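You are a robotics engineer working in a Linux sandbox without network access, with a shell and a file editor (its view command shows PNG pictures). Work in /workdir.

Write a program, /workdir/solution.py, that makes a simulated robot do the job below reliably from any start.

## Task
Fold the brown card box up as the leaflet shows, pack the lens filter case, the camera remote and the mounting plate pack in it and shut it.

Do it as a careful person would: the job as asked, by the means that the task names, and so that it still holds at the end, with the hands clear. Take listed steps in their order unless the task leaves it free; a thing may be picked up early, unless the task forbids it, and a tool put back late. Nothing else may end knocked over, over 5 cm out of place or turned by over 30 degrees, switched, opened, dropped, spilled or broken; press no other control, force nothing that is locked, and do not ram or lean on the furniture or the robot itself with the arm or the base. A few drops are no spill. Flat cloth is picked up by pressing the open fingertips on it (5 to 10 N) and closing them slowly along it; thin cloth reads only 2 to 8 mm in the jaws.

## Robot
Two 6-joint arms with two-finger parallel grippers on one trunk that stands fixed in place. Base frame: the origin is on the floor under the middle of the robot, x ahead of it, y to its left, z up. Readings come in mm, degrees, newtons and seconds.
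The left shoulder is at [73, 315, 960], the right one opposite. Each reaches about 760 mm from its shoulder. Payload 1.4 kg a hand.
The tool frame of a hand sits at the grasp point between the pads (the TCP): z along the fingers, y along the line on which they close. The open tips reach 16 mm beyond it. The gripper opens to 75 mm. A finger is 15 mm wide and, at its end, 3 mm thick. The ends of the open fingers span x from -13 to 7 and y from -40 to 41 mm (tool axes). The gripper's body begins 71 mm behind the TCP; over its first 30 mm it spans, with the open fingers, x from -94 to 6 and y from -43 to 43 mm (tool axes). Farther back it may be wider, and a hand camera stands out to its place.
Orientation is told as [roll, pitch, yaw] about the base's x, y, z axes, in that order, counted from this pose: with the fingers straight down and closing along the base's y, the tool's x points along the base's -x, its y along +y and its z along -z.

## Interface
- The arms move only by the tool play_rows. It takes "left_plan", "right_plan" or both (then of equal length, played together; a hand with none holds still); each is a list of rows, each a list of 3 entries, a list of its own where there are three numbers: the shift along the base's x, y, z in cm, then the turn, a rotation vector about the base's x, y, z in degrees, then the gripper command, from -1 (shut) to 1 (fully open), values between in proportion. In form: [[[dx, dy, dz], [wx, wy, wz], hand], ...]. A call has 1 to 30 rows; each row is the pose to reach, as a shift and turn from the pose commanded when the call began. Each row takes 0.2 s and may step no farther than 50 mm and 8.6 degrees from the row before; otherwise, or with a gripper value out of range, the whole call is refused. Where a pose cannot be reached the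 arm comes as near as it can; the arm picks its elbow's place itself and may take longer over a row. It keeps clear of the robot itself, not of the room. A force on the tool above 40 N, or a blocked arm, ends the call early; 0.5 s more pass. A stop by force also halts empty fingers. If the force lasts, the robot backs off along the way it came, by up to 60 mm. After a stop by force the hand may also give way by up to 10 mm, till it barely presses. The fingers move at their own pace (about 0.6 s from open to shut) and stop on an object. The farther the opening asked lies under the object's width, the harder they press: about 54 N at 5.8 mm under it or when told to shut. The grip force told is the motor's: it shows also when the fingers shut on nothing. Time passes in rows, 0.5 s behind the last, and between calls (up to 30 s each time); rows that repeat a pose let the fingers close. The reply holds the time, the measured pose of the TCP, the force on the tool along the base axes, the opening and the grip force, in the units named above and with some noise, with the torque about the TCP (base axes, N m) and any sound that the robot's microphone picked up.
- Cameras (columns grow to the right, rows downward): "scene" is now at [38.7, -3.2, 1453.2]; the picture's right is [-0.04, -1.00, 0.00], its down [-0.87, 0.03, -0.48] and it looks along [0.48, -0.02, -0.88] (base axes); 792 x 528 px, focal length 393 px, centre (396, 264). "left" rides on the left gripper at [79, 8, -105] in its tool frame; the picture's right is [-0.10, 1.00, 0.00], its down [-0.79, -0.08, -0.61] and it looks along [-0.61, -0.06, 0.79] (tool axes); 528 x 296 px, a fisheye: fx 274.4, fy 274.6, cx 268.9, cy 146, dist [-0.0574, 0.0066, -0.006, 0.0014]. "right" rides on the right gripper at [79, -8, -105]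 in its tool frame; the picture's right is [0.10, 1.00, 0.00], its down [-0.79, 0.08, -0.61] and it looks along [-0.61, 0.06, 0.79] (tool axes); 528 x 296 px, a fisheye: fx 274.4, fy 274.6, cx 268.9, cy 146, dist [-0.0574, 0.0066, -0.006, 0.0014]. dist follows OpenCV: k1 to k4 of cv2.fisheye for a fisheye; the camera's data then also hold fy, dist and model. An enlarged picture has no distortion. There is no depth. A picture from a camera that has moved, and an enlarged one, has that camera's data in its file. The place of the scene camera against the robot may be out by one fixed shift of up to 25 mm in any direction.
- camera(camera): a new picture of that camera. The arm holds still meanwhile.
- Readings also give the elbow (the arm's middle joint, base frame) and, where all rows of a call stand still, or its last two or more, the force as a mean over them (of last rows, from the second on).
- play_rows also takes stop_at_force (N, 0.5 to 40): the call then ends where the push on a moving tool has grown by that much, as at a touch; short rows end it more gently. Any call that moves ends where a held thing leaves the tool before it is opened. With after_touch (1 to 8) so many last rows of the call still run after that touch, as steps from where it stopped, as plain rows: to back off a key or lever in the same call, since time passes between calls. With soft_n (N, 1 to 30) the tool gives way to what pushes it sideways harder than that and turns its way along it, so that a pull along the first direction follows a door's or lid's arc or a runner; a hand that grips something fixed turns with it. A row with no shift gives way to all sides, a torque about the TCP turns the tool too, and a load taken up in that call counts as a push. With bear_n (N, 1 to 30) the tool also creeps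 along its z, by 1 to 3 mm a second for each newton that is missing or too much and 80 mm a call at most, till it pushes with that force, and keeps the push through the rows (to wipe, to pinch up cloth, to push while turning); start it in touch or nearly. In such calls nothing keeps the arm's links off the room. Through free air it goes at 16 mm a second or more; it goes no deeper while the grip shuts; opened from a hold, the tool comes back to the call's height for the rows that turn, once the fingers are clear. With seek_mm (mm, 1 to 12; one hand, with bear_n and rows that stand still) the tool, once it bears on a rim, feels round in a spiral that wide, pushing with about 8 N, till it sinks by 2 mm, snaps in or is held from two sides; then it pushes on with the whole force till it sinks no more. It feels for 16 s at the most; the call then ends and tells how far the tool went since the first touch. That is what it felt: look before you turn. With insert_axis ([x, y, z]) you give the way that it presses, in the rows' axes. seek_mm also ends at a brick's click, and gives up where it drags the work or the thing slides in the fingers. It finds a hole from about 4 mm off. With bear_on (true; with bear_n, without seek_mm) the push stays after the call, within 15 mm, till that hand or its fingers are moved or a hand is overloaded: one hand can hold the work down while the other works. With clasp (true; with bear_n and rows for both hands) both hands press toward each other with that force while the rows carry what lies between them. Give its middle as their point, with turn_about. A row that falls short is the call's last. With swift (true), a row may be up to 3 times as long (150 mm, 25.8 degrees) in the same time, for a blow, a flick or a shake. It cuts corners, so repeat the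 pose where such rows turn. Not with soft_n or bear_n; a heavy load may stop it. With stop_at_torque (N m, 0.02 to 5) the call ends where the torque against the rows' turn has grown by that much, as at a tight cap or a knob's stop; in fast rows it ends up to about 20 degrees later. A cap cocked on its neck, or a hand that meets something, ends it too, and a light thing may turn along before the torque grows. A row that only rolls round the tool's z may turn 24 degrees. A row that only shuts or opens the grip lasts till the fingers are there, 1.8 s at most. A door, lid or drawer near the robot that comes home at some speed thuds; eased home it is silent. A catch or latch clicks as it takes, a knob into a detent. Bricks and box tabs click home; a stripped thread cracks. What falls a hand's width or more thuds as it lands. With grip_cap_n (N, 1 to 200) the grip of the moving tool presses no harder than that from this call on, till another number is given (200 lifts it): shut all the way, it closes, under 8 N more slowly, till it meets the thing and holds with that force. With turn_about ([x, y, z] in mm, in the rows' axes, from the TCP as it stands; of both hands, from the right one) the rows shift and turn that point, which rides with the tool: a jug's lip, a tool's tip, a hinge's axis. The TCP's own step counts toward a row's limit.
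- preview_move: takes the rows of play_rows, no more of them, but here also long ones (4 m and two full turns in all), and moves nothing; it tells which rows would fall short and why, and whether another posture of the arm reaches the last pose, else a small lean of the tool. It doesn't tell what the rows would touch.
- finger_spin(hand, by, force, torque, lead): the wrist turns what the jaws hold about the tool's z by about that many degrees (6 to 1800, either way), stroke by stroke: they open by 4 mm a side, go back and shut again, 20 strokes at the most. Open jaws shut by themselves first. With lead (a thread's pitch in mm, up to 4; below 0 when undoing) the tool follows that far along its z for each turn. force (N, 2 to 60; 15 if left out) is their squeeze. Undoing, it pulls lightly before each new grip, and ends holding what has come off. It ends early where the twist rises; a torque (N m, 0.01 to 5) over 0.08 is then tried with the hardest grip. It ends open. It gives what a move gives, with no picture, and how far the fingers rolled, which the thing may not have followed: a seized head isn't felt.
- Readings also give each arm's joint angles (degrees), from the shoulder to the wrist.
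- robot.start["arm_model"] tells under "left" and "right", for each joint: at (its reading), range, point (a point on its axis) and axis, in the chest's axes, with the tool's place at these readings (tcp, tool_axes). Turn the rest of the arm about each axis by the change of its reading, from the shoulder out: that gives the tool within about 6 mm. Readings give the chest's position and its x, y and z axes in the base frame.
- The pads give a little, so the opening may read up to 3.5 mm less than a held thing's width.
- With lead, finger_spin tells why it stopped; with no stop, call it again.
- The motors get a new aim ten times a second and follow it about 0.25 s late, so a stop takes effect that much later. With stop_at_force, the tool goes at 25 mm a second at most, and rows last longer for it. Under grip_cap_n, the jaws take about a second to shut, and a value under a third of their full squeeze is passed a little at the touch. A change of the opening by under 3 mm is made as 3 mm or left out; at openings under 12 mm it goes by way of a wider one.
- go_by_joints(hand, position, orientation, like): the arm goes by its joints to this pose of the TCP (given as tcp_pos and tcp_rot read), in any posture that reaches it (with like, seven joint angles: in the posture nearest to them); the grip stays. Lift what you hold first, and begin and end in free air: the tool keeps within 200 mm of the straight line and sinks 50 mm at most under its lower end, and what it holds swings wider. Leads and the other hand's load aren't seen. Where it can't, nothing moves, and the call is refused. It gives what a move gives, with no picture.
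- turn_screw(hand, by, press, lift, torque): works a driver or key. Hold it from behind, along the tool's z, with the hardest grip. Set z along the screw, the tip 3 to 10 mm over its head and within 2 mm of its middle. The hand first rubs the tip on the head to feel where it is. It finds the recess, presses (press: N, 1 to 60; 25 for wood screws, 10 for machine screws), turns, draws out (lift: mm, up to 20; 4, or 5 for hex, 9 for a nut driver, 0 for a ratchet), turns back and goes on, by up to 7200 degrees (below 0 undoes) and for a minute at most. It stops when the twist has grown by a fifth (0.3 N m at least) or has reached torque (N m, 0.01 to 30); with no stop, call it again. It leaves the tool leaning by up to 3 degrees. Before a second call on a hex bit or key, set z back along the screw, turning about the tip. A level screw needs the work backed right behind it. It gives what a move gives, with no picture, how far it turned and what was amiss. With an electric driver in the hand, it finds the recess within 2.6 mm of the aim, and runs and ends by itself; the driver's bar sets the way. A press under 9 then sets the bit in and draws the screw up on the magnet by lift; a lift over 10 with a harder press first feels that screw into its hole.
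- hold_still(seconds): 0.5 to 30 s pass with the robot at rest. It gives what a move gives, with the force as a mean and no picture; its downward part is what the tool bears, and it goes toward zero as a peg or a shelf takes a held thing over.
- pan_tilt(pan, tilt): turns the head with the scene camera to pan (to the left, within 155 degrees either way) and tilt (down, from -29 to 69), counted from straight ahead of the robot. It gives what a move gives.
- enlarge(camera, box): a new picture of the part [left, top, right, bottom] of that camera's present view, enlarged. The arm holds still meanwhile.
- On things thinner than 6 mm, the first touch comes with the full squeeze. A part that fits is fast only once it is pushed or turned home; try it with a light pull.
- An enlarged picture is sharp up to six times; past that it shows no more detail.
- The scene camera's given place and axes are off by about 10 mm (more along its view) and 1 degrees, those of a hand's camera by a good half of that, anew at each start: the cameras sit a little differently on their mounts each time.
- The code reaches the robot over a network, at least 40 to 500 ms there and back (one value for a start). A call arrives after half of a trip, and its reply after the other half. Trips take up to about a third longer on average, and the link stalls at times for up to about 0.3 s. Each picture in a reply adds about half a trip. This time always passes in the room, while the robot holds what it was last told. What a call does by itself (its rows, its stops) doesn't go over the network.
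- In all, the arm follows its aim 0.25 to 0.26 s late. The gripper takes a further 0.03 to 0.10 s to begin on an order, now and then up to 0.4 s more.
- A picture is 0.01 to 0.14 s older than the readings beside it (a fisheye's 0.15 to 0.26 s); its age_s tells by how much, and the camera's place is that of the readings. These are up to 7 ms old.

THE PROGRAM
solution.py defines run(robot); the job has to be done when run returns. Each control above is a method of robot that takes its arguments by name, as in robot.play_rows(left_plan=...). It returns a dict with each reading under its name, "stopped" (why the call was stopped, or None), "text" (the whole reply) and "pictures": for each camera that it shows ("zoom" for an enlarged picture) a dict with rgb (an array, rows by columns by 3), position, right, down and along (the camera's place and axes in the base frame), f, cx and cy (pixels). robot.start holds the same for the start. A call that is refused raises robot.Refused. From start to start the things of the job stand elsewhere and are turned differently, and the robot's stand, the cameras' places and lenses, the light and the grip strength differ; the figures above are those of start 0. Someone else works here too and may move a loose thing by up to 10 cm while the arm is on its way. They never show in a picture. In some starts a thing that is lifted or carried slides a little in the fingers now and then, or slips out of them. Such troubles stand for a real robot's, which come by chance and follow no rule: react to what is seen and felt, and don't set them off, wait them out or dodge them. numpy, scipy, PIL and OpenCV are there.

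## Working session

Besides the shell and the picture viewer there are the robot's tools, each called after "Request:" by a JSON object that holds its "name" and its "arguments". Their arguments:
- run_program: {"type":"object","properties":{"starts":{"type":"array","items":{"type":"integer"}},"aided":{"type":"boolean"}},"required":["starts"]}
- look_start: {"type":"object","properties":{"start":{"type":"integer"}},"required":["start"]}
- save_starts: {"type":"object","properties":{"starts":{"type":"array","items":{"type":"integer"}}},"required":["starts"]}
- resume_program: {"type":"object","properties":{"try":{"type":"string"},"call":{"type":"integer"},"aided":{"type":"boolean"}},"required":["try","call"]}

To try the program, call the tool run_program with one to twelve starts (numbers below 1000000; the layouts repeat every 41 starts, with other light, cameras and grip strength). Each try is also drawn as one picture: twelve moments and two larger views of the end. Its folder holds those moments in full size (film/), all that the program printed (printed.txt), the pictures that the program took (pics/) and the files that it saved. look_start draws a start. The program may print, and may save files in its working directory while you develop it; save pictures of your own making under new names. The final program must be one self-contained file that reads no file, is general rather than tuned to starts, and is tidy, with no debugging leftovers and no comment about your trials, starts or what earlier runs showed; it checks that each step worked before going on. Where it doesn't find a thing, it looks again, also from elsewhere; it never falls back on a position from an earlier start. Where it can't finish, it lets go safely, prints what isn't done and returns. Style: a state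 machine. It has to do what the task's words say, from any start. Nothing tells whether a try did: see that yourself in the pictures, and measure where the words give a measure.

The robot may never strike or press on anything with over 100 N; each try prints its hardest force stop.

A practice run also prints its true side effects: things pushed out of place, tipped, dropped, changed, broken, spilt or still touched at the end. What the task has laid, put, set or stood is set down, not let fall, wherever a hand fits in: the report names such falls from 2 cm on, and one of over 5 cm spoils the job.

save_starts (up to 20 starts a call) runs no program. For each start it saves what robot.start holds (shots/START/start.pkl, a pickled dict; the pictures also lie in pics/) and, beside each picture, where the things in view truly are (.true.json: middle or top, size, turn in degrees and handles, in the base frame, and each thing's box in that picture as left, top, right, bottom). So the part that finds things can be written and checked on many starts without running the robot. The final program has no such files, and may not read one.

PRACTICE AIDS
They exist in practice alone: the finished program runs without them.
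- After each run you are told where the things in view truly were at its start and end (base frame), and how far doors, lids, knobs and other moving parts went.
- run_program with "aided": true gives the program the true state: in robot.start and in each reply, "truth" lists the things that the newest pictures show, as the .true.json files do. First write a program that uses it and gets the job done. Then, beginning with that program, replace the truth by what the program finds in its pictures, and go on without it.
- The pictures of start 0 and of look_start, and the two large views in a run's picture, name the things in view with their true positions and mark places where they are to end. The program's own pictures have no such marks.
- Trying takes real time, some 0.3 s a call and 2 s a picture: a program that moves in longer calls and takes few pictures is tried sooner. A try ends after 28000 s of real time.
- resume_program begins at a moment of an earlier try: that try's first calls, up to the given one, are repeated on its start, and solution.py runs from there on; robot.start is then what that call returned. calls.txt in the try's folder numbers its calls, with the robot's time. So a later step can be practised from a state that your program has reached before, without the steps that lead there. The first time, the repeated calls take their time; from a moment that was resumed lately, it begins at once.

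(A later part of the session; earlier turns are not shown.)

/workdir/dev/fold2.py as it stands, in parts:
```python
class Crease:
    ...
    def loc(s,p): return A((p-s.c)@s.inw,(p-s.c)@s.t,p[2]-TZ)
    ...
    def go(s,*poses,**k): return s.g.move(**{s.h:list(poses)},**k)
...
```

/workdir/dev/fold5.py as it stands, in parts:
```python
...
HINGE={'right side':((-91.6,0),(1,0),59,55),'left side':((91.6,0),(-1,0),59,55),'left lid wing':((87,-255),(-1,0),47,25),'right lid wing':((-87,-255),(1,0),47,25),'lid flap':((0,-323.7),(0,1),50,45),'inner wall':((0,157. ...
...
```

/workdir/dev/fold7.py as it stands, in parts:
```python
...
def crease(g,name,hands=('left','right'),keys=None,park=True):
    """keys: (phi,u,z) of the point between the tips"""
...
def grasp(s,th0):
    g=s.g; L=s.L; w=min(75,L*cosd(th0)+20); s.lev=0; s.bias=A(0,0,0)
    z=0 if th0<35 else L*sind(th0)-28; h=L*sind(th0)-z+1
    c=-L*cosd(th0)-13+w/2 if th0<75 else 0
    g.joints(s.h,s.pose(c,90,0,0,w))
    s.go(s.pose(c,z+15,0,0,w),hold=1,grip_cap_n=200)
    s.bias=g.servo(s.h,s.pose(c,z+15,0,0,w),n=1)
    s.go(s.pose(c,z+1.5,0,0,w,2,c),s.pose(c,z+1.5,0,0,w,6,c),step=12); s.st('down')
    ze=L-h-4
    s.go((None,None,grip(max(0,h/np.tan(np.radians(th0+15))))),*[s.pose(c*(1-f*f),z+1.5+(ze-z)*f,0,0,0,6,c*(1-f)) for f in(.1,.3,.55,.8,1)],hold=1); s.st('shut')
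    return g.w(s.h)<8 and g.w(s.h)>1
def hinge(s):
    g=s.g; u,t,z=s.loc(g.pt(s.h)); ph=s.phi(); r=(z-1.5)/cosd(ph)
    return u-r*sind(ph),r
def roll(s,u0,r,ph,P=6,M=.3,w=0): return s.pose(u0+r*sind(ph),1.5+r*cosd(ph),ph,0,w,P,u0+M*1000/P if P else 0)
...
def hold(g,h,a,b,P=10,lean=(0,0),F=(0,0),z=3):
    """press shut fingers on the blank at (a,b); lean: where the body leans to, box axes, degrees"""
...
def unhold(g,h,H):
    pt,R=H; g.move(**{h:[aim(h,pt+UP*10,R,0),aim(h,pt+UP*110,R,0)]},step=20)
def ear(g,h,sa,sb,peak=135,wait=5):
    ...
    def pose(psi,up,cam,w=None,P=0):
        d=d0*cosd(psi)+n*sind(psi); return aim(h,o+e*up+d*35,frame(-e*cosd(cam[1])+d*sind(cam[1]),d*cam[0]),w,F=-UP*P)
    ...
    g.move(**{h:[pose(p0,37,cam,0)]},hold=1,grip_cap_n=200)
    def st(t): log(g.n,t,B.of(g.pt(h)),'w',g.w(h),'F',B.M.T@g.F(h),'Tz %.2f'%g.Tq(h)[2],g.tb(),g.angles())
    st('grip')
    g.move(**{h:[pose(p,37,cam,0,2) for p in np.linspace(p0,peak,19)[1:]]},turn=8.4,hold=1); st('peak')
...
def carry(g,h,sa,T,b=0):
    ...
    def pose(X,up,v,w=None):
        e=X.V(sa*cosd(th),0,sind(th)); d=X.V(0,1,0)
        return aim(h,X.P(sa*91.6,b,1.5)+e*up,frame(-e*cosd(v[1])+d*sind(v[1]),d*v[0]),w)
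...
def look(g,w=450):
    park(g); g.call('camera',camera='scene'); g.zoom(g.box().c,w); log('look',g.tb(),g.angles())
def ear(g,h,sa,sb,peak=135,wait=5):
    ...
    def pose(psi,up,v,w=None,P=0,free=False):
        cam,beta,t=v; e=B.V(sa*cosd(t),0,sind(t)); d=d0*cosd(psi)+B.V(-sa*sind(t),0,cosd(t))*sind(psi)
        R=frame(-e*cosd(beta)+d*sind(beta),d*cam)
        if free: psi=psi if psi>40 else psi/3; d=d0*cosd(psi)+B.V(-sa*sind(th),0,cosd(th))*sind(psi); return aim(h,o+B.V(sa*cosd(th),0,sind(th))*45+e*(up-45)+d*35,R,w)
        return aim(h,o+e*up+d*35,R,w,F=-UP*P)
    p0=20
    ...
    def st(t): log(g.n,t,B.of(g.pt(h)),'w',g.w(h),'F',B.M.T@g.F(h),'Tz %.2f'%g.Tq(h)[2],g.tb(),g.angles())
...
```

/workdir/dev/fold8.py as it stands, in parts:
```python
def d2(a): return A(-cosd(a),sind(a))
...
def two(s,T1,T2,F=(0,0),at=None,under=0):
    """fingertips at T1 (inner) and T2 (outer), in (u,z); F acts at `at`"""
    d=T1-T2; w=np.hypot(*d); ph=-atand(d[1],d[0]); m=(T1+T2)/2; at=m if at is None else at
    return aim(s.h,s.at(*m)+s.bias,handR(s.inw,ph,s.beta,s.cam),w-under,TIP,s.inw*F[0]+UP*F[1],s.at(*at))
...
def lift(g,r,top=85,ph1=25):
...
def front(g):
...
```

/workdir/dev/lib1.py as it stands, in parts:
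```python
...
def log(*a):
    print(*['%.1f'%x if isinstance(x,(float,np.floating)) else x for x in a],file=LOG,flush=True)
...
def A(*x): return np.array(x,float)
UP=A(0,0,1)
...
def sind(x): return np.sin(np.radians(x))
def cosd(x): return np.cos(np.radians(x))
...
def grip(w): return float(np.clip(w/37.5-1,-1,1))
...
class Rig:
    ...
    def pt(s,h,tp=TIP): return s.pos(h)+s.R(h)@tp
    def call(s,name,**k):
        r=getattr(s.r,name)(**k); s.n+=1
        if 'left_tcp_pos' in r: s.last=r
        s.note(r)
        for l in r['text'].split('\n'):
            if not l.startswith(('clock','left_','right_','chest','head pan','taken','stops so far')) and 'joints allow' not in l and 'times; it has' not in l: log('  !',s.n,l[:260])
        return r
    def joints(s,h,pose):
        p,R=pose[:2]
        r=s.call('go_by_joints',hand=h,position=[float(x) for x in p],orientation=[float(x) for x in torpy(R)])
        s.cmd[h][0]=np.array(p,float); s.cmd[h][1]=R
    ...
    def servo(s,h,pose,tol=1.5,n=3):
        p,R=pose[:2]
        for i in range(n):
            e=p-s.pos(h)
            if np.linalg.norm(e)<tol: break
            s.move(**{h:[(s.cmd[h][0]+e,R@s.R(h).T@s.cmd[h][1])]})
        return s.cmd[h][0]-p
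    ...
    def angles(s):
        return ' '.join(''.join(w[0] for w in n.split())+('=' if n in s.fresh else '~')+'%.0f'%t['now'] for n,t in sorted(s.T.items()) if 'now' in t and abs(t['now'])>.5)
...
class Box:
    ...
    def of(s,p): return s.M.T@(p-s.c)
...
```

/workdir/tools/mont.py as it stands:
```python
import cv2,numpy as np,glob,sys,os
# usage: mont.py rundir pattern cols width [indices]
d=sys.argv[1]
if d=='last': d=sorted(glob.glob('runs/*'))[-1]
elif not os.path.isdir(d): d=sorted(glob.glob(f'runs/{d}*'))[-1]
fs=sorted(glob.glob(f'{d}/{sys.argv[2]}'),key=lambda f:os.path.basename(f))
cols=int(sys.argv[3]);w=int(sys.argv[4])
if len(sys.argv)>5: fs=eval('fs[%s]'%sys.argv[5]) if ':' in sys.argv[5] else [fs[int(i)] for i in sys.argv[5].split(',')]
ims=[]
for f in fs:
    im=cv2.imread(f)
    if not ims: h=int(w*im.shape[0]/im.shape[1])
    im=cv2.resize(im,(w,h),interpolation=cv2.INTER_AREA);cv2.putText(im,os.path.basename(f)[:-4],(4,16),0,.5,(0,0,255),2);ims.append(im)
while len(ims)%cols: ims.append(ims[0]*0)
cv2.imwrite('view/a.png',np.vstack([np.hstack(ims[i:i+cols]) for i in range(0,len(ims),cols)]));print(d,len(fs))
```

View /workdir/view/a.png

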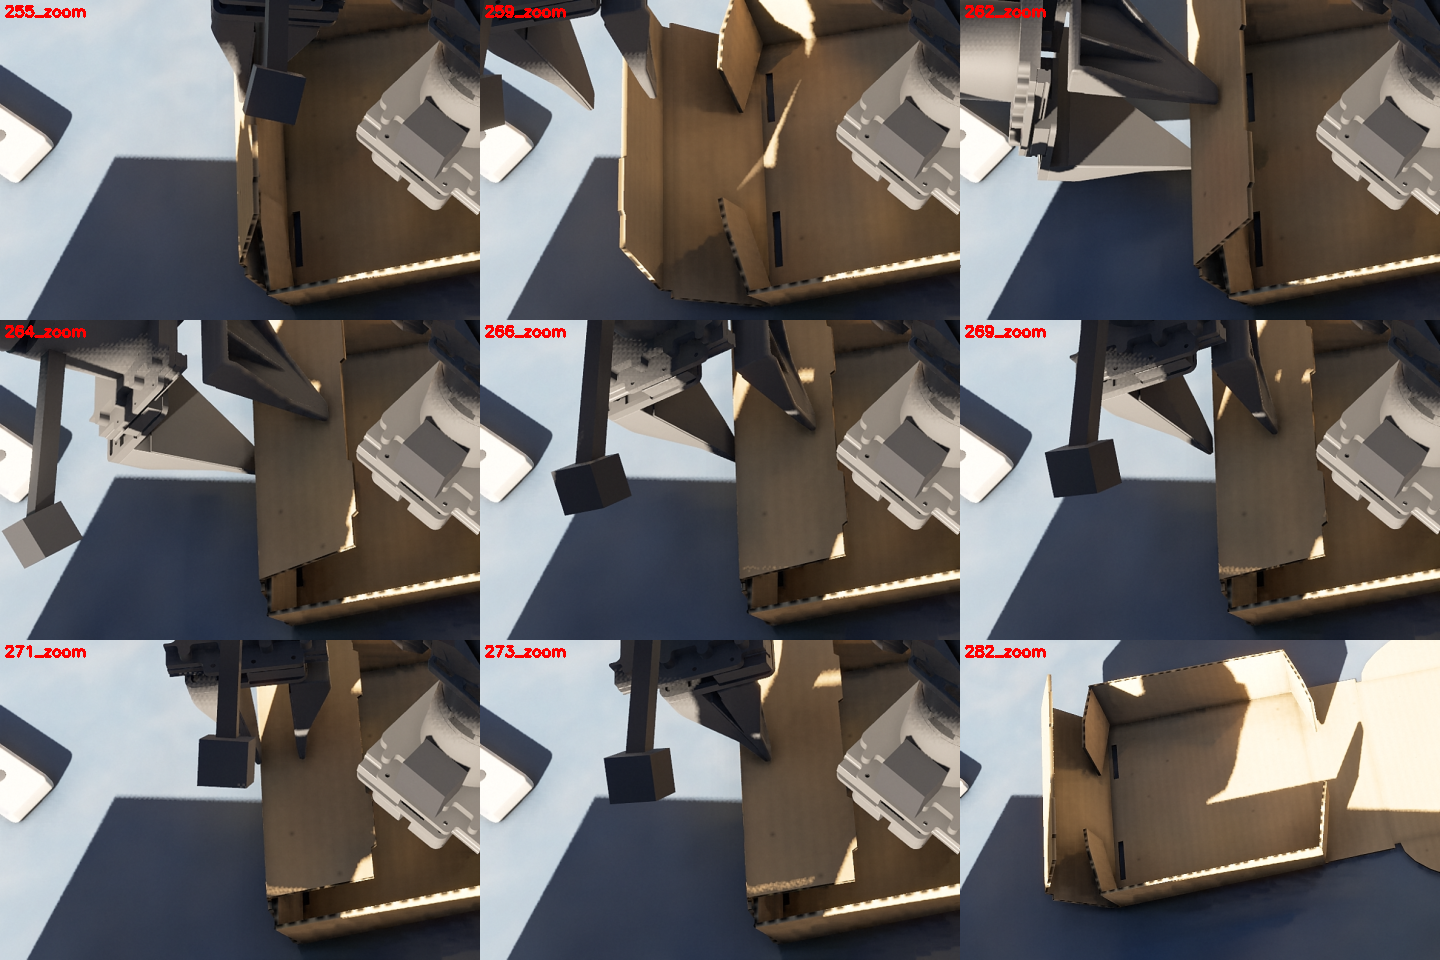

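```bash
cd /workdir && cat >> dev/fold8.py <<'E'
def over(s,ph1,peak,hold,ph2=None):
    g=s.g; u0,r=hinge(s); s.bias=A(0,0,0); o=A(u0,1.5); ph2=ph2 or ph1
    s.go(*[roll(s,u0,r,ph,5,.2) for ph in np.linspace(0,ph1,7)[1:]]); s.st('top')
    def p(th,ph,w,F):
        T2=o+r*d2(th)+1.5*d2(th-90); return two(s,T2+w*d2(180+ph),T2,F)
    w=((o+r*d2(peak)+1.5*d2(peak-90))[1]-3)/sind(ph2)-2.5
    s.go(p((90+ph1+peak)/2,(ph1+ph2)/2,w,(2,-5)),p(peak,ph2,w,(2,-9)),p(peak,ph2,w,(2,-14)),hold=1); s.st('press %.0f'%w)
    if hold: g.call('hold_still',seconds=hold)
    rest=(peak-14)*.66
    s.go(p(peak,ph2,w,(1,-4)),*[p(th,min(ph1,th-90),max(w,20),(0,0)) for th in np.linspace(peak,rest-6,6)[1:]]); s.st('back')
    s.go((p(rest-6,rest-96,30,(0,0))[0]+UP*55,None,grip(30))); g.call('camera',camera=s.h); s.st('free')
def side(g,name,peak=150,hold=6,hands=('left','right')):
    L=HINGE[name][2]-20
    for ph1 in(45,40,35,30):
        C=crease(g,name,hands,keys=((0,-25,0),(0,0,L),(0,0,90),(ph1,L*sind(ph1),L*cosd(ph1)),(ph1,L+3,12)))
        if C and abs(C.beta)<=20: break
    log('ph1',ph1)
    if grasp(C,g.T[name]['now']): over(C,ph1,peak,hold)
E
sed -i 's/e\*(up-45)+d\*35,R,w)/e*(up-45)+d*40,R,w)/; s/return aim(h,o+e\*up+d\*35,R,w,F=-UP\*P)/return aim(h,o+e*up+d*40,R,w,F=-UP*P)/' dev/fold7.py
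cat > dev/e16.py <<'E'
def run(robot):
    g=Rig(robot); g.call('camera',camera='scene'); g.T.setdefault('left side',{'now':83}); g.T.setdefault('right side',{'now':80})
    try:
        carry(g,'left',-1,Box((380,190),8))
        side(g,'left side'); side(g,'right side')
        H=hold(g,'right',-30,-290,10,(0,-15))
        for sa,sb in((1,1),(-1,1),(1,-1),(-1,-1)): ear(g,'left',sa,sb,150)
        unhold(g,'right',H); look(g)
    except robot.Refused as e: log('REFUSED',e)
    print(g.angles())
E
tools/mk dev/e16.py
```

```text
(no output)
```

Request:
{"name": "resume_program", "arguments": {"try": "031_start14", "call": 139, "aided": true}}

```text
start 14: the program ran to its end; ended at 355 s after 69 calls; force stops 0; side effects: none; picture: runs/038_start14/film.png
truly, at the start (base frame, mm): brown card box middle [355.0, 134.0, 741.0], turned -170.0 degrees; lens filter case middle [676.0, 185.0, 748.0], turned 150.0 degrees; brown card box inside top [356.0, 132.0, 743.0], turned -170.0 degrees; camera remote middle [378.0, 469.0, 748.0], turned -31.0 degrees; mounting plate pack middle [622.0, -454.0, 748.0], turned -9.0 degrees; brown card box right back ear middle [257.0, -4.0, 741.0], turned to 0.0 degrees (shut 90.0, open 0.0); brown card box front wall middle [334.0, 253.0, 741.0], turned to -0.0 degrees (shut 90.0, open 0.0); brown card box right lid wing middle [290.0, -123.0, 741.0], turned to 0.0 degrees (shut 90.0, open 0.0); brown card box wall top middle [328.0, 285.0, 741.0], turned to -0.0 degrees (shut 90.0, open 0.0); brown card box back wall middle [377.0, 14.0, 741.0], turned to -0.0 degrees (shut 90.0, open 0.0); brown card box inner wall middle [322.0, 317.0, 741.0], turned to -0.0 degrees (shut 90.0, open 0.0);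 brown card box right front ear middle [215.0, 228.0, 741.0], turned to -0.0 degrees (shut 90.0, open 0.0); brown card box lid middle [397.0, -100.0, 741.0], turned to 0.0 degrees (shut 90.0, open 0.0); brown card box left front ear middle [453.0, 271.0, 741.0], turned to -0.0 degrees (shut 90.0, open 0.0); brown card box right side middle [236.0, 112.0, 741.0], turned to 0.0 degrees (shut 90.0, open 0.0); brown card box left side middle [474.0, 155.0, 741.0], turned to 0.0 degrees (shut 90.0, open 0.0)
truly, at the end (base frame, mm): brown card box middle [391.0, 185.0, 742.0], turned -169.0 degrees; lens filter case middle [676.0, 185.0, 748.0], turned 150.0 degrees; brown card box inside top [391.0, 184.0, 743.0], turned -169.0 degrees; camera remote middle [378.0, 469.0, 748.0], turned -31.0 degrees; mounting plate pack middle [622.0, -454.0, 748.0], turned -9.0 degrees; brown card box inner wall middle [355.0, 367.0, 751.0], turned to 17.4 degrees (shut 90.0, open 0.0); brown card box wall top middle [361.0, 337.0, 742.0], turned to 0.3 degrees (shut 90.0, open 0.0); brown card box right front ear middle [308.0, 261.0, 775.0], turned to 86.9 degrees (shut 90.0, open 0.0); brown card box front wall middle [367.0, 304.0, 742.0], turned to 0.7 degrees (shut 90.0, open 0.0); brown card box left front ear middle [438.0, 286.0, 774.0], turned to 87.9 degrees (shut 90.0, open 0.0); brown card box right side middle [296.0, 167.0, 771.0], turned to 81.4 degrees (shut 90.0, open 0.0); brown card box left side middle [484.0, 204.0, 771.0], turned to 83.0 degrees (shut 90.0, open 0.0)
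truly, parts that move: brown card box right back ear turns from 90 (shut) to 0 (open) degrees: 0 at the start, -2.3 to 148.3 on the way, 86.7 at the end; brown card box front wall turns from 90 (shut) to 0 (open) degrees: -0 at the start, -0.1 to 1.9 on the way, 0.7 at the end; brown card box right lid wing turns from 90 (shut) to 0 (open) degrees: 0 at the start, 0 to 0.3 on the way, 0.3 at the end; brown card box wall top turns from 90 (shut) to 0 (open) degrees: -0 at the start, -0 to 0.3 on the way, 0.3 at the end; brown card box back wall turns from 90 (shut) to 0 (open) degrees: -0 at the start, -5.5 to -0 on the way, -1 at the end; brown card box inner wall turns from 90 (shut) to 0 (open) degrees: -0 at the start, -0 to 17.5 on the way, 17.4 at the end; brown card box right front ear turns from 90 (shut) to 0 (open) degrees: -0 at the start, -2.2 to 148.9 on the way, 86.9 at the end; brown card box lid turns from 90 (shut) to 0 (open) degrees: 0 at the start, 0 to 2.7 on the way, 0.8 at the end
bw~-1 fw=1 iw=17 lbe~86 lfe=88 ls=83 l~1 lf~1 rbe~87 rfe=87 rs=81
```

```bash
cd /workdir && tools/R
```

```text
runs/038_start14
carry (15.0, (1, 0))
carried [383.0, 187.0] y8 t0 iw=18 lbe=-1 lfe=-1 ls=83 rbe=-1 rfe=-1 rs=80
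left side left -1 1 0 8.6 17.7
ph1 45
10 down [23.7 -5.1 17.5] [-3.4 -5.  16.6] phi -1.9 w 27.1 gf 0.0 F [-2.3  0.9  0. ] T -0.03 [382.0, 187.0] y8 t0 iw=18 lbe=-1 ls=83 rbe=-1 rfe=-1 rs=80
11 shut [11.3 -5.2 15.5] [ 9.2 -5.2 15.5] phi -1.8 w 2.1 gf 52.7 F [ 0.1 -0.4  2.7] T 0.01 [374.0, 184.0] y9 t0 iw=18 lbe=-1 ls=87 rbe=-1 rfe=-1 rs=80
12 top [16.9 -2.1 14.7] [15.4 -2.1 16.2] phi 45.9 w 2.1 gf 53.3 F [0.5 0.4 5.7] T -0.05 [380.0, 185.0] y8 t0 iw=18 lbe=-1 ls=135 rbe=-1 rfe=-1 rs=80
  ! 13 stopped in row 6 (left hand): the arm was blocked (hand on something outside); the commanded pose is now the measured one
13 press 7 [14.7 -1.3 16.5] [10.4 -1.3 21.3] phi 48.0 w 6.5 gf 1.7 F [-1.7 -0.4  0.3] T -0.02 [381.0, 184.0] y8 t0 iw=18 lbe=-1 ls=129 rbe=-1 rfe=-1 rs=80
15 back [39.9 -0.9  7.6] [20.7 -0.7  4.6] phi -8.9 w 19.5 gf 0.1 F [ 2.2  0.3 -0.3] T -0.00 [366.0, 177.0] y11 t0 iw=18 lbe=-1 ls=83 rbe=-1 rfe=-1 rs=80
17 free [49.4 -0.6 59.5] [20.4 -0.2 54.6] phi -9.7 w 29.4 gf 0.4 F [ 0.1  0.5 -0.8] T 0.05 [361.0, 177.0] y12 t0 iw=18 lbe=-1 ls=83 rbe=-1 rfe=-1 rs=80
right side left 1 1 0 9.3 10.0
ph1 45
21 down [20.9 -1.2 17.8] [-8.5 -1.2 18. ] phi 0.4 w 29.4 gf 0.0 F [-0.5 -0.6  0.7] T 0.03 [379.0, 176.0] y8 t0 iw=18 lbe=-1 ls=83 rbe=-1 rfe=-1 rs=65
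22 shut [10.  -3.3 18.3] [ 7.9 -3.3 18.3] phi -0.0 w 2.1 gf 53.6 F [0.2 0.2 4.6] T -0.03 [370.0, 179.0] y13 t0 iw=18 lbe=-1 ls=82 rbe=-1 rfe=-1 rs=92
23 top [21.   0.4  9.3] [19.5  0.4 10.8] phi 44.4 w 2.1 gf 53.1 F [-5.3 -0.1  3.1] T -0.01 [373.0, 179.0] y13 t0 iw=18 lbe=-1 ls=82 rbe=-1 rfe=-1 rs=135
  ! 24 the left forearm leant on something, up to 6 N
24 press 9 [36.4 -1.8  1. ] [29.8 -1.6  7.1] phi 42.9 w 9.0 gf 4.6 F [-7.8  2.5  9.9] T 0.09 [381.0, 178.0] y12 t0 iw=18 lbe=-1 ls=80 rbe=-2 rfe=-2 rs=136
  ! 25 the left forearm leant on something, up to 6 N
  ! 26 the left forearm leant on something, up to 5 N
26 back [26.3 -0.4 20. ] [ 6.7 -0.4 18. ] phi -5.9 w 19.7 gf 0.1 F [ 1.8 -1.1 -0.8] T 0.06 [388.0, 181.0] y12 t0 iw=18 lbe=-1 ls=80 rbe=-1 rfe=-1 rs=80
28 free [33.3  1.1 74. ] [ 3.7  1.2 71. ] phi -5.9 w 29.8 gf 0.1 F [-0.2  1.1 -2.1] T -0.05 [388.0, 181.0] y12 t0 iw=18 lbe=-1 ls=80 rbe=-1 rfe=-1 rs=80
hold right 180 [ -29.8 -291.3    2.1] [2.4 1.  9. ]
left front ear (15.0, (1, 0, 85))
35 grip [ 86.9 125.5  42.7] w 2.1 F [4.1 0.7 3.3] Tz -0.04 [391.0, 182.0] y11 t0 iw=18 lbe~-1 lfe=22 ls=83 rbe~-1 rfe=-1 rs~80
36 peak [78.9 53.5 41.9] w 2.1 F [-1.6 -1.1  1.9] Tz -0.15 [391.0, 182.0] y11 t2 bw=-6 fw=2 iw=18 lbe=-1 lfe=151 ls=83 l=3 lf=1 rbe~-1 rfe~-1 rs~80
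38 back [58.7 90.7 44.6] w 2.1 F [ 1.4 -1.4  0.7] Tz -0.02 [391.0, 182.0] y11 t1 bw~-6 fw=1 iw=18 lbe~-1 lfe=89 ls=83 l=3 lf=1 rbe~-1 rfe=-1 rs=80
39 free [61.7 91.7 88. ] w 28.1 F [-1.1 -0.1 -0.8] Tz 0.01 [391.0, 182.0] y11 t0 bw=-1 fw=1 iw=18 lbe~-1 lfe=88 ls=83 l=1 lf=1 rbe~-1 rfe=-1 rs~80
right front ear (15.0, (-1, 0, 85))
43 grip [-87.1 125.2  40. ] w 2.1 F [-1.7  2.   1.9] Tz 0.01 [388.0, 182.0] y12 t0 fw=1 iw=18 lbe~-1 lfe=88 ls~83 lf=1 rbe~-1 rfe=19 rs=86
44 peak [-78.7  56.7  42.9] w 2.1 F [ 0.6 -1.6  4. ] Tz 0.16 [388.0, 182.0] y12 t2 fw=2 iw=18 lbe~-1 lfe=88 ls~83 l=2 lf=1 rbe=-1 rfe=149 rs=86
46 back [-61.7  91.5  42.7] w 2.1 F [-0.4 -0.4  0. ] Tz 0.01 [388.0, 182.0] y11 t0 bw=-2 fw=1 iw=18 lbe~-1 lfe=88 ls~83 l=1 lf=1 rbe~-1 rfe=88 rs=85
47 free [-65.3  92.9  90.5] w 28.1 F [ 0.6  0.4 -1.7] Tz -0.03 [388.0, 182.0] y11 t0 bw=-1 fw=1 iw=18 lbe~-1 lfe=88 ls~83 l=1 lf=1 rbe~-1 rfe=87 rs=81
left back ear (np.float64(11.561709870342833), (1, 0, 92))
51 grip [  84.5 -129.8   42.3] w 2.1 F [ 3.  -3.2  0.6] Tz -0.02 [397.0, 184.0] y10 t0 bw=-1 fw~1 iw~18 lbe=18 lfe=88 ls=92 l=1 lf=1 rbe=-1 rfe=87 rs=81
52 peak [ 76.3 -58.5  41.2] w 2.1 F [ 2.7 -1.8  3.5] Tz 0.07 [394.0, 184.0] y11 t0 bw=-1 iw~18 lbe=148 lfe=88 ls=92 l=1 lf=1 rbe=-1 rfe~87 rs=81
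54 back [ 57.9 -92.5  39.9] w 2.1 F [-0.2 -1.   0.9] Tz -0.04 [394.0, 184.0] y11 t0 bw=-1 iw~18 lbe=87 lfe=88 ls=91 l=1 lf=1 rbe=-1 rfe=87 rs=81
55 free [ 55.8 -89.2  86.4] w 28.1 F [-1.   0.1 -0.7] Tz 0.02 [394.0, 184.0] y11 t0 bw=-1 iw~18 lbe=86 lfe=88 ls=83 l=1 lf=1 rbe=-1 rfe=87 rs=81
right back ear (15.0, (-1, 0, 85))
59 grip [ -89.6 -127.5   40.2] w 2.1 F [-4.   0.1  0.2] Tz 0.08 [384.0, 184.0] y12 t0 bw=-1 iw~18 lbe=86 lfe=88 ls=83 l=1 lf=1 rbe=19 rfe=87 rs=87
60 peak [-81.  -59.3  38.7] w 2.1 F [-2.  -2.1  0.9] Tz -0.05 [385.0, 184.0] y12 t1 bw=-2 fw=1 iw~18 lbe=86 lfe~88 ls=83 l=2 lf=1 rbe=148 rfe=87 rs=88
62 back [-60.3 -90.8  40.5] w 2.1 F [-0.9  0.1 -0.9] Tz 0.03 [391.0, 185.0] y11 t1 bw=-3 fw~1 iw~18 lbe=86 lfe=88 ls=83 l=2 lf=1 rbe=88 rfe=87 rs=88
63 free [-63.8 -90.   89.2] w 27.9 F [ 1.1 -1.8 -1.1] Tz 0.00 [391.0, 185.0] y11 t0 bw=-1 fw~1 iw~18 lbe=86 lfe=88 ls=83 l=1 lf=1 rbe=87 rfe=87 rs=81
look [391.0, 185.0] y11 t0 bw~-1 fw=1 iw=17 lbe~86 lfe=88 ls=83 l~1 lf~1 rbe~87 rfe=87 rs=81
208 355.0 s enlarge
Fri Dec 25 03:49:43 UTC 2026
```

```bash
cd /workdir && cat > dev/e16.py <<'E'
def run(robot):
    g=Rig(robot); g.call('camera',camera='scene'); g.T.setdefault('left side',{'now':20})
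    try:
        side(g,'right side',152); side(g,'left side',152)
        carry(g,'left',-1,Box((380,190),8))
        H=hold(g,'right',-30,-290,10,(0,-15))
        for sa,sb in((1,1),(-1,1),(1,-1),(-1,-1)): ear(g,'left',sa,sb,152)
        unhold(g,'right',H); look(g)
        C=crease(g,'inner wall',('left',),keys=((0,-25,0),(0,0,38),(10,7,38)))
        if grasp(C,17):
            H=hold(g,'right',0,-15,18,(-5,-25),F=(0,3))
            lift(g,36); front(g); unhold(g,'right',H); look(g)
    except robot.Refused as e: log('REFUSED',e)
    print(g.angles())
E
python3 - <<'E'
s=open('/workdir/dev/fold7.py').read()
s=s.replace("""s.go(s.pose(c,z+1.5,0,0,w,2,c),s.pose(c,z+1.5,0,0,w,6,c),step=12); s.st('down')""","""s.go(s.pose(c,z+1.5,0,0,w,0 if z else 2,c),s.pose(c,z+1.5,0,0,w,0 if z else 6,c),step=12); s.st('down')""")
s=s.replace("""    def st(t): log(g.n,t,B.of(g.pt(h))""","""    def st(t):
        if t=='free': log(g.n,t,B.of(g.pt(h))""")
open('/workdir/dev/fold7.py','w').write(s)
E
tools/mk dev/e16.py
```

```text
(no output)
```

Request:
{"name": "resume_program", "arguments": {"try": "029_start14", "call": 116, "aided": true}}

```text
start 14: the program ran to its end; ended at 156 s after 12 calls; force stops 1, the hardest at 40 N; side effects: none; picture: runs/039_start14/film.png
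truly, at the start (base frame, mm): brown card box middle [355.0, 134.0, 741.0], turned -170.0 degrees; lens filter case middle [676.0, 185.0, 748.0], turned 150.0 degrees; brown card box inside top [356.0, 132.0, 743.0], turned -170.0 degrees; camera remote middle [378.0, 469.0, 748.0], turned -31.0 degrees; mounting plate pack middle [622.0, -454.0, 748.0], turned -9.0 degrees; brown card box right back ear middle [257.0, -4.0, 741.0], turned to 0.0 degrees (shut 90.0, open 0.0); brown card box front wall middle [334.0, 253.0, 741.0], turned to -0.0 degrees (shut 90.0, open 0.0); brown card box right lid wing middle [290.0, -123.0, 741.0], turned to 0.0 degrees (shut 90.0, open 0.0); brown card box wall top middle [328.0, 285.0, 741.0], turned to -0.0 degrees (shut 90.0, open 0.0); brown card box back wall middle [377.0, 14.0, 741.0], turned to -0.0 degrees (shut 90.0, open 0.0); brown card box inner wall middle [322.0, 317.0, 741.0], turned to -0.0 degrees (shut 90.0, open 0.0); brown card box right front ear middle [215.0, 228.0, 741.0], turned to -0.0 degrees (shut 90.0, open 0.0); brown card box lid middle [397.0, -100.0, 741.0], turned to 0.0 degrees (shut 90.0, open 0.0); brown card box left front ear middle [453.0, 271.0, 741.0], turned to -0.0 degrees (shut 90.0, open 0.0); brown card box right side middle [236.0, 112.0, 741.0], turned to 0.0 degrees (shut 90.0, open 0.0); brown card box left side middle [474.0, 155.0, 741.0], turned to 0.0 degrees (shut 90.0, open 0.0)
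truly, at the end (base frame, mm): brown card box middle [451.0, 141.0, 742.0], turned -173.0 degrees; lens filter case middle [676.0, 185.0, 748.0], turned 150.0 degrees; brown card box inside top [451.0, 139.0, 743.0], turned -173.0 degrees; camera remote middle [378.0, 469.0, 748.0], turned -31.0 degrees; mounting plate pack middle [622.0, -454.0, 748.0], turned -9.0 degrees; brown card box front wall middle [437.0, 262.0, 742.0], turned to 0.1 degrees (shut 90.0, open 0.0); brown card box wall top middle [433.0, 294.0, 742.0], turned to 0.4 degrees (shut 90.0, open 0.0); brown card box inner wall middle [430.0, 325.0, 751.0], turned to 17.6 degrees (shut 90.0, open 0.0); brown card box left front ear middle [556.0, 272.0, 751.0], turned to -0.0 degrees (shut 90.0, open 0.0); brown card box left side middle [569.0, 155.0, 752.0], turned to 19.7 degrees (shut 90.0, open 0.0); brown card box right front ear middle [318.0, 244.0, 750.0], turned to -0.0 degrees (shut 90.0, open 0.0); brown card box right side middle [332.0, 127.0, 750.0], turned to 17.2 degrees (shut 90.0, open 0.0); brown card box back wall middle [465.0, 21.0, 742.0], turned to -0.0 degrees (shut 90.0, open 0.0); brown card box left back ear middle [583.0, 38.0, 752.0], turned to 0.1 degrees (shut 90.0, open 0.0); brown card box right back ear middle [345.0, 11.0, 750.0], turned to 0.0 degrees (shut 90.0, open 0.0); brown card box lid middle [478.0, -95.0, 741.0], turned to 0.0 degrees (shut 90.0, open 0.0)
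truly, parts that move: brown card box right back ear turns from 90 (shut) to 0 (open) degrees: 0 at the start, 0 to 0 on the way, 0 at the end; brown card box front wall turns from 90 (shut) to 0 (open) degrees: -0 at the start, -0.1 to 0.5 on the way, 0.1 at the end; brown card box right lid wing turns from 90 (shut) to 0 (open) degrees: 0 at the start, 0 to 0.6 on the way, 0.6 at the end; brown card box wall top turns from 90 (shut) to 0 (open) degrees: -0 at the start, -0 to 0.9 on the way, 0.4 at the end; brown card box back wall turns from 90 (shut) to 0 (open) degrees: -0 at the start, -0.1 to -0 on the way, -0 at the end; brown card box inner wall turns from 90 (shut) to 0 (open) degrees: -0 at the start, -0 to 17.8 on the way, 17.6 at the end; brown card box right front ear turns from 90 (shut) to 0 (open) degrees: -0 at the start, -0 to -0 on the way, -0 at the end; brown card box lid turns from 90 (shut) to 0 (open) degrees: 0 at the start, 0 to 0 on the way, 0 at the end
iw=18 ls=20 rlw~1 rs=17
```

```bash
cd /workdir && tools/R;  python3 tools/mont.py last 'pics/*zoom.png' 3 440 -6:
```

```text
runs/039_start14
right side left 0 1 20 9.5 15.7
ph1 45
5 down [4.6 2.3 6.4] [-70.2   2.1   6.7] phi 0.2 w 74.8 gf 0.1 F [-3.1  2.1 16.9] T -0.48 [377.0, 147.0] y12 t0 iw=18 ls=20 rs=19 wt=1
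  ! 6 stopped in row 1 (left hand): the force on the tool passed its limit at 40 N (the readings are from after the stop); the commanded pose is now the measured one
6 shut [-0.8 -1.9  8.9] [-53.7  -2.    8.3] phi -0.7 w 52.9 gf 0.1 F [-1.2  0.6  2.3] T -0.05 [387.0, 148.0] y13 t0 iw=18 ls=20 rlw=1 rs=9
left side left -1 -1 0 9.7 29.2
ph1 45
10 down [7.6 0.1 3.4] [-67.2  -0.1   3.4] phi 0.0 w 74.8 gf 0.0 F [0.6 0.8 9.8] T 0.30 [457.0, 142.0] y6 t0 iw=18 ls=20 rlw~1 rs=17
11 shut [ 8.2 -3.5 13.3] [ 8.2 -3.5 13.3] phi -2.0 w 0.0 gf 40.7 F [ 0.1 -0.5  0.6] T 0.04 [451.0, 141.0] y7 t0 iw=18 ls=20 rlw~1 rs=17
carry (15.0, (1, 0))
REFUSED it found no way there; nothing moved
127 155.6 s play_rows
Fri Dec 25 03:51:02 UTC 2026Traceback (most recent call last):
  File "/workdir/tools/mont.py", line 15, in <module>
    cv2.imwrite('view/a.png',np.vstack([np.hstack(ims[i:i+cols]) for i in range(0,len(ims),cols)]));print(d,len(fs))
                             ~~~~~~~~~^^^^^^^^^^^^^^^^^^^^^^^^^^^^^^^^^^^^^^^^^^^^^^^^^^^^^^^^^^^^
    return _nx.concatenate(arrs, 0, dtype=dtype, casting=casting)
           ~~~~~~~~~~~~~~~^^^^^^^^^^^^^^^^^^^^^^^^^^^^^^^^^^^^^^^
ValueError: need at least one array to concatenate
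```

View /workdir/view/a.png

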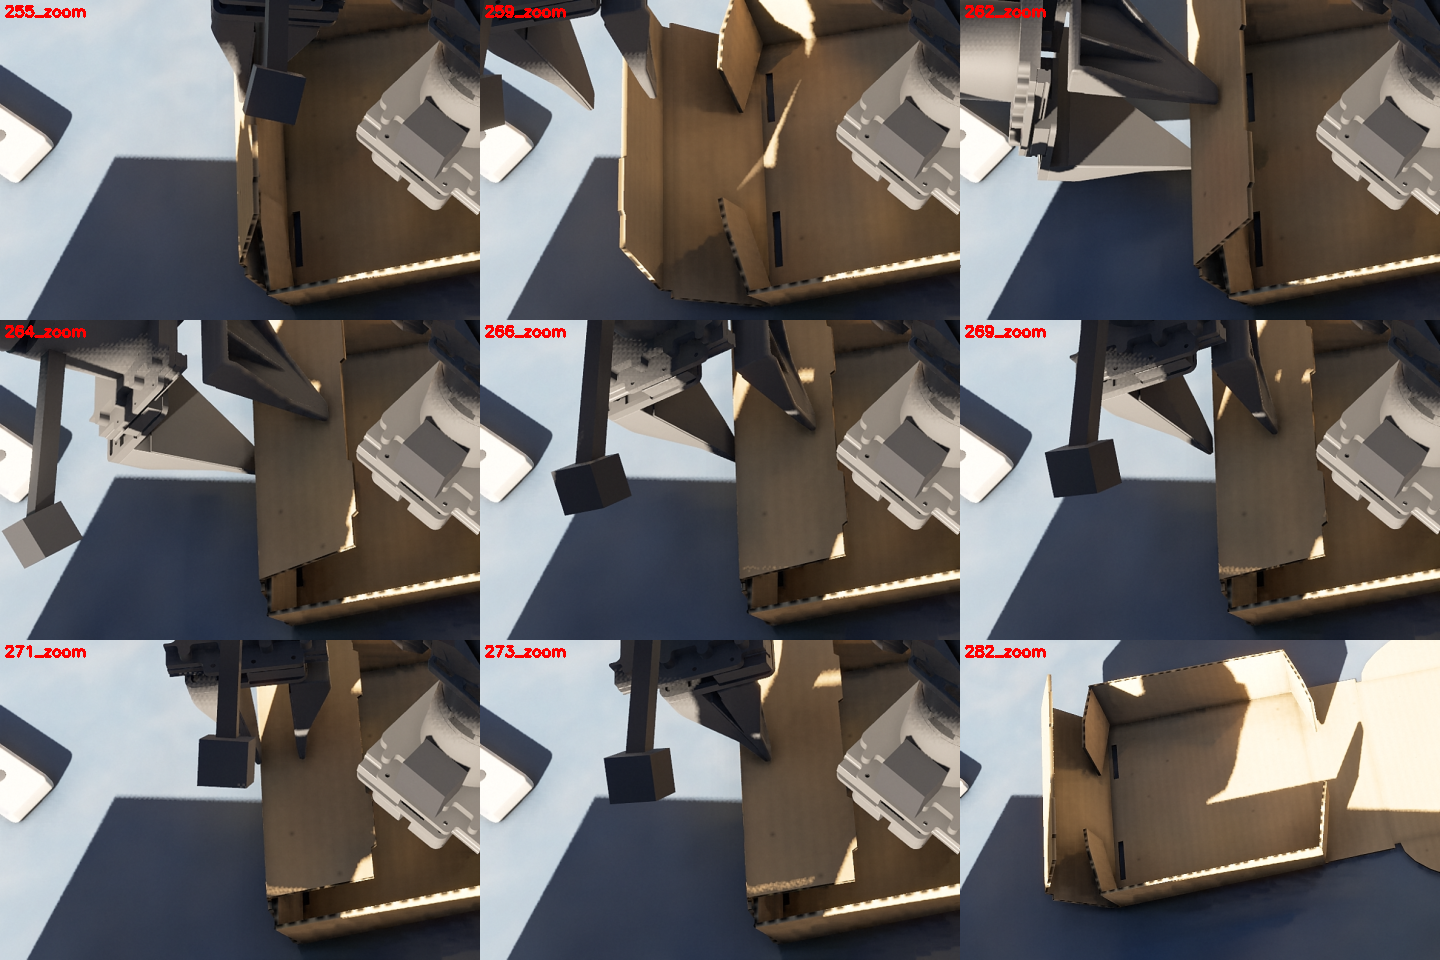

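```bash
cd /workdir && sed -i "s#^d=sys.argv\[1\]#cv2.imwrite('view/a.png',np.zeros((8,8,3),np.uint8)); d=sys.argv[1]#" tools/mont.py && cat >> dev/fold8.py <<'E'
def grasp(s,th0):
    g=s.g; L=s.L; w=min(75,L*cosd(th0)+22); s.lev=0; s.bias=A(0,0,0)
    z=0 if th0<35 else L*sind(th0)-24; h=L*sind(th0)-z+1
    c=-L*cosd(th0)-13+w/2
    g.joints(s.h,s.pose(c,90,0,0,w))
    s.go(s.pose(c,z+15,0,0,w),hold=1,grip_cap_n=200)
    s.bias=g.servo(s.h,s.pose(c,z+15,0,0,w),n=1)
    if z: s.go(s.pose(c,z+1.5,0,0,w)); s.st('down')
    else:
        s.go(s.pose(c,1.5,0,0,w,2,c),s.pose(c,1.5,0,0,w,5,c),step=12); s.st('down')
        s.bias=s.bias+UP*np.clip(s.loc(g.pt(s.h))[2]-1.5,-8,8)
    s.go(s.pose(c,z+1.5,0,0,0,0 if z else 4,c),hold=4,grip_cap_n=20); s.st('bite')
    ze=L-h-2
    s.go(*[s.pose(c*(1-f*f),z+1.5+(ze-z)*f,0,0,0,4,c*(1-f)) for f in(.1,.3,.55,.8,1)],hold=1,grip_cap_n=200); s.st('shut')
    if g.w(s.h)<8 and g.w(s.h)>1: return True
    s.go((None,None,grip(40)),s.pose(0,100,0,0,40)); return False
E
tools/mk dev/e16.py
```

```text
(no output)
```

Request:
{"name": "resume_program", "arguments": {"try": "029_start14", "call": 116, "aided": true}}

```text
start 14: the program ran to its end; ended at 344 s after 108 calls; force stops 1, the hardest at 42 N; side effects: none; picture: runs/040_start14/film.png
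truly, at the start (base frame, mm): brown card box middle [355.0, 134.0, 741.0], turned -170.0 degrees; lens filter case middle [676.0, 185.0, 748.0], turned 150.0 degrees; brown card box inside top [356.0, 132.0, 743.0], turned -170.0 degrees; camera remote middle [378.0, 469.0, 748.0], turned -31.0 degrees; mounting plate pack middle [622.0, -454.0, 748.0], turned -9.0 degrees; brown card box right back ear middle [257.0, -4.0, 741.0], turned to 0.0 degrees (shut 90.0, open 0.0); brown card box front wall middle [334.0, 253.0, 741.0], turned to -0.0 degrees (shut 90.0, open 0.0); brown card box right lid wing middle [290.0, -123.0, 741.0], turned to 0.0 degrees (shut 90.0, open 0.0); brown card box wall top middle [328.0, 285.0, 741.0], turned to -0.0 degrees (shut 90.0, open 0.0); brown card box back wall middle [377.0, 14.0, 741.0], turned to -0.0 degrees (shut 90.0, open 0.0); brown card box inner wall middle [322.0, 317.0, 741.0], turned to -0.0 degrees (shut 90.0, open 0.0); brown card box right front ear middle [215.0, 228.0, 741.0], turned to -0.0 degrees (shut 90.0, open 0.0); brown card box lid middle [397.0, -100.0, 741.0], turned to 0.0 degrees (shut 90.0, open 0.0); brown card box left front ear middle [453.0, 271.0, 741.0], turned to -0.0 degrees (shut 90.0, open 0.0); brown card box right side middle [236.0, 112.0, 741.0], turned to 0.0 degrees (shut 90.0, open 0.0); brown card box left side middle [474.0, 155.0, 741.0], turned to 0.0 degrees (shut 90.0, open 0.0)
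truly, at the end (base frame, mm): brown card box middle [383.0, 184.0, 742.0], turned -171.0 degrees; lens filter case middle [676.0, 185.0, 748.0], turned 150.0 degrees; brown card box inside top [383.0, 183.0, 743.0], turned -171.0 degrees; camera remote middle [388.0, 394.0, 748.0], turned -29.0 degrees; mounting plate pack middle [622.0, -454.0, 748.0], turned -9.0 degrees; brown card box inner wall middle [364.0, 306.0, 824.0], turned to 46.4 degrees (shut 90.0, open 0.0); brown card box wall top middle [363.0, 310.0, 793.0], turned to 1.4 degrees (shut 90.0, open 0.0); brown card box right front ear middle [300.0, 262.0, 777.0], turned to 87.9 degrees (shut 90.0, open 0.0); brown card box front wall middle [366.0, 292.0, 766.0], turned to 54.8 degrees (shut 90.0, open 0.0); brown card box left front ear middle [440.0, 283.0, 778.0], turned to 89.1 degrees (shut 90.0, open 0.0); brown card box right side middle [285.0, 169.0, 770.0], turned to 76.5 degrees (shut 90.0, open 0.0); brown card box left side middle [481.0, 200.0, 770.0], turned to 73.2 degrees (shut 90.0, open 0.0); brown card box lid flap middle [436.0, -160.0, 742.0], turned to 0.9 degrees (shut 90.0, open 0.0)
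truly, parts that move: brown card box right back ear turns from 90 (shut) to 0 (open) degrees: 0 at the start, -7.9 to 149.8 on the way, 86.7 at the end; brown card box front wall turns from 90 (shut) to 0 (open) degrees: -0 at the start, -0.2 to 96.2 on the way, 54.8 at the end; brown card box right lid wing turns from 90 (shut) to 0 (open) degrees: 0 at the start, 0 to 0.3 on the way, 0.2 at the end; brown card box wall top turns from 90 (shut) to 0 (open) degrees: -0 at the start, -0 to 13.2 on the way, 1.4 at the end; brown card box back wall turns from 90 (shut) to 0 (open) degrees: -0 at the start, -5.2 to 0.2 on the way, -0 at the end; brown card box inner wall turns from 90 (shut) to 0 (open) degrees: -0 at the start, -0 to 83.5 on the way, 46.4 at the end; brown card box right front ear turns from 90 (shut) to 0 (open) degrees: -0 at the start, -8 to 150.3 on the way, 87.9 at the end; brown card box lid turns from 90 (shut) to 0 (open) degrees: 0 at the start, -0.1 to 2.4 on the way, 0 at the end
fw=55 iw=46 lbe~87 lfe=89 ls=73 lf=1 rbe~87 rfe=88 rs=76 wt=1
```

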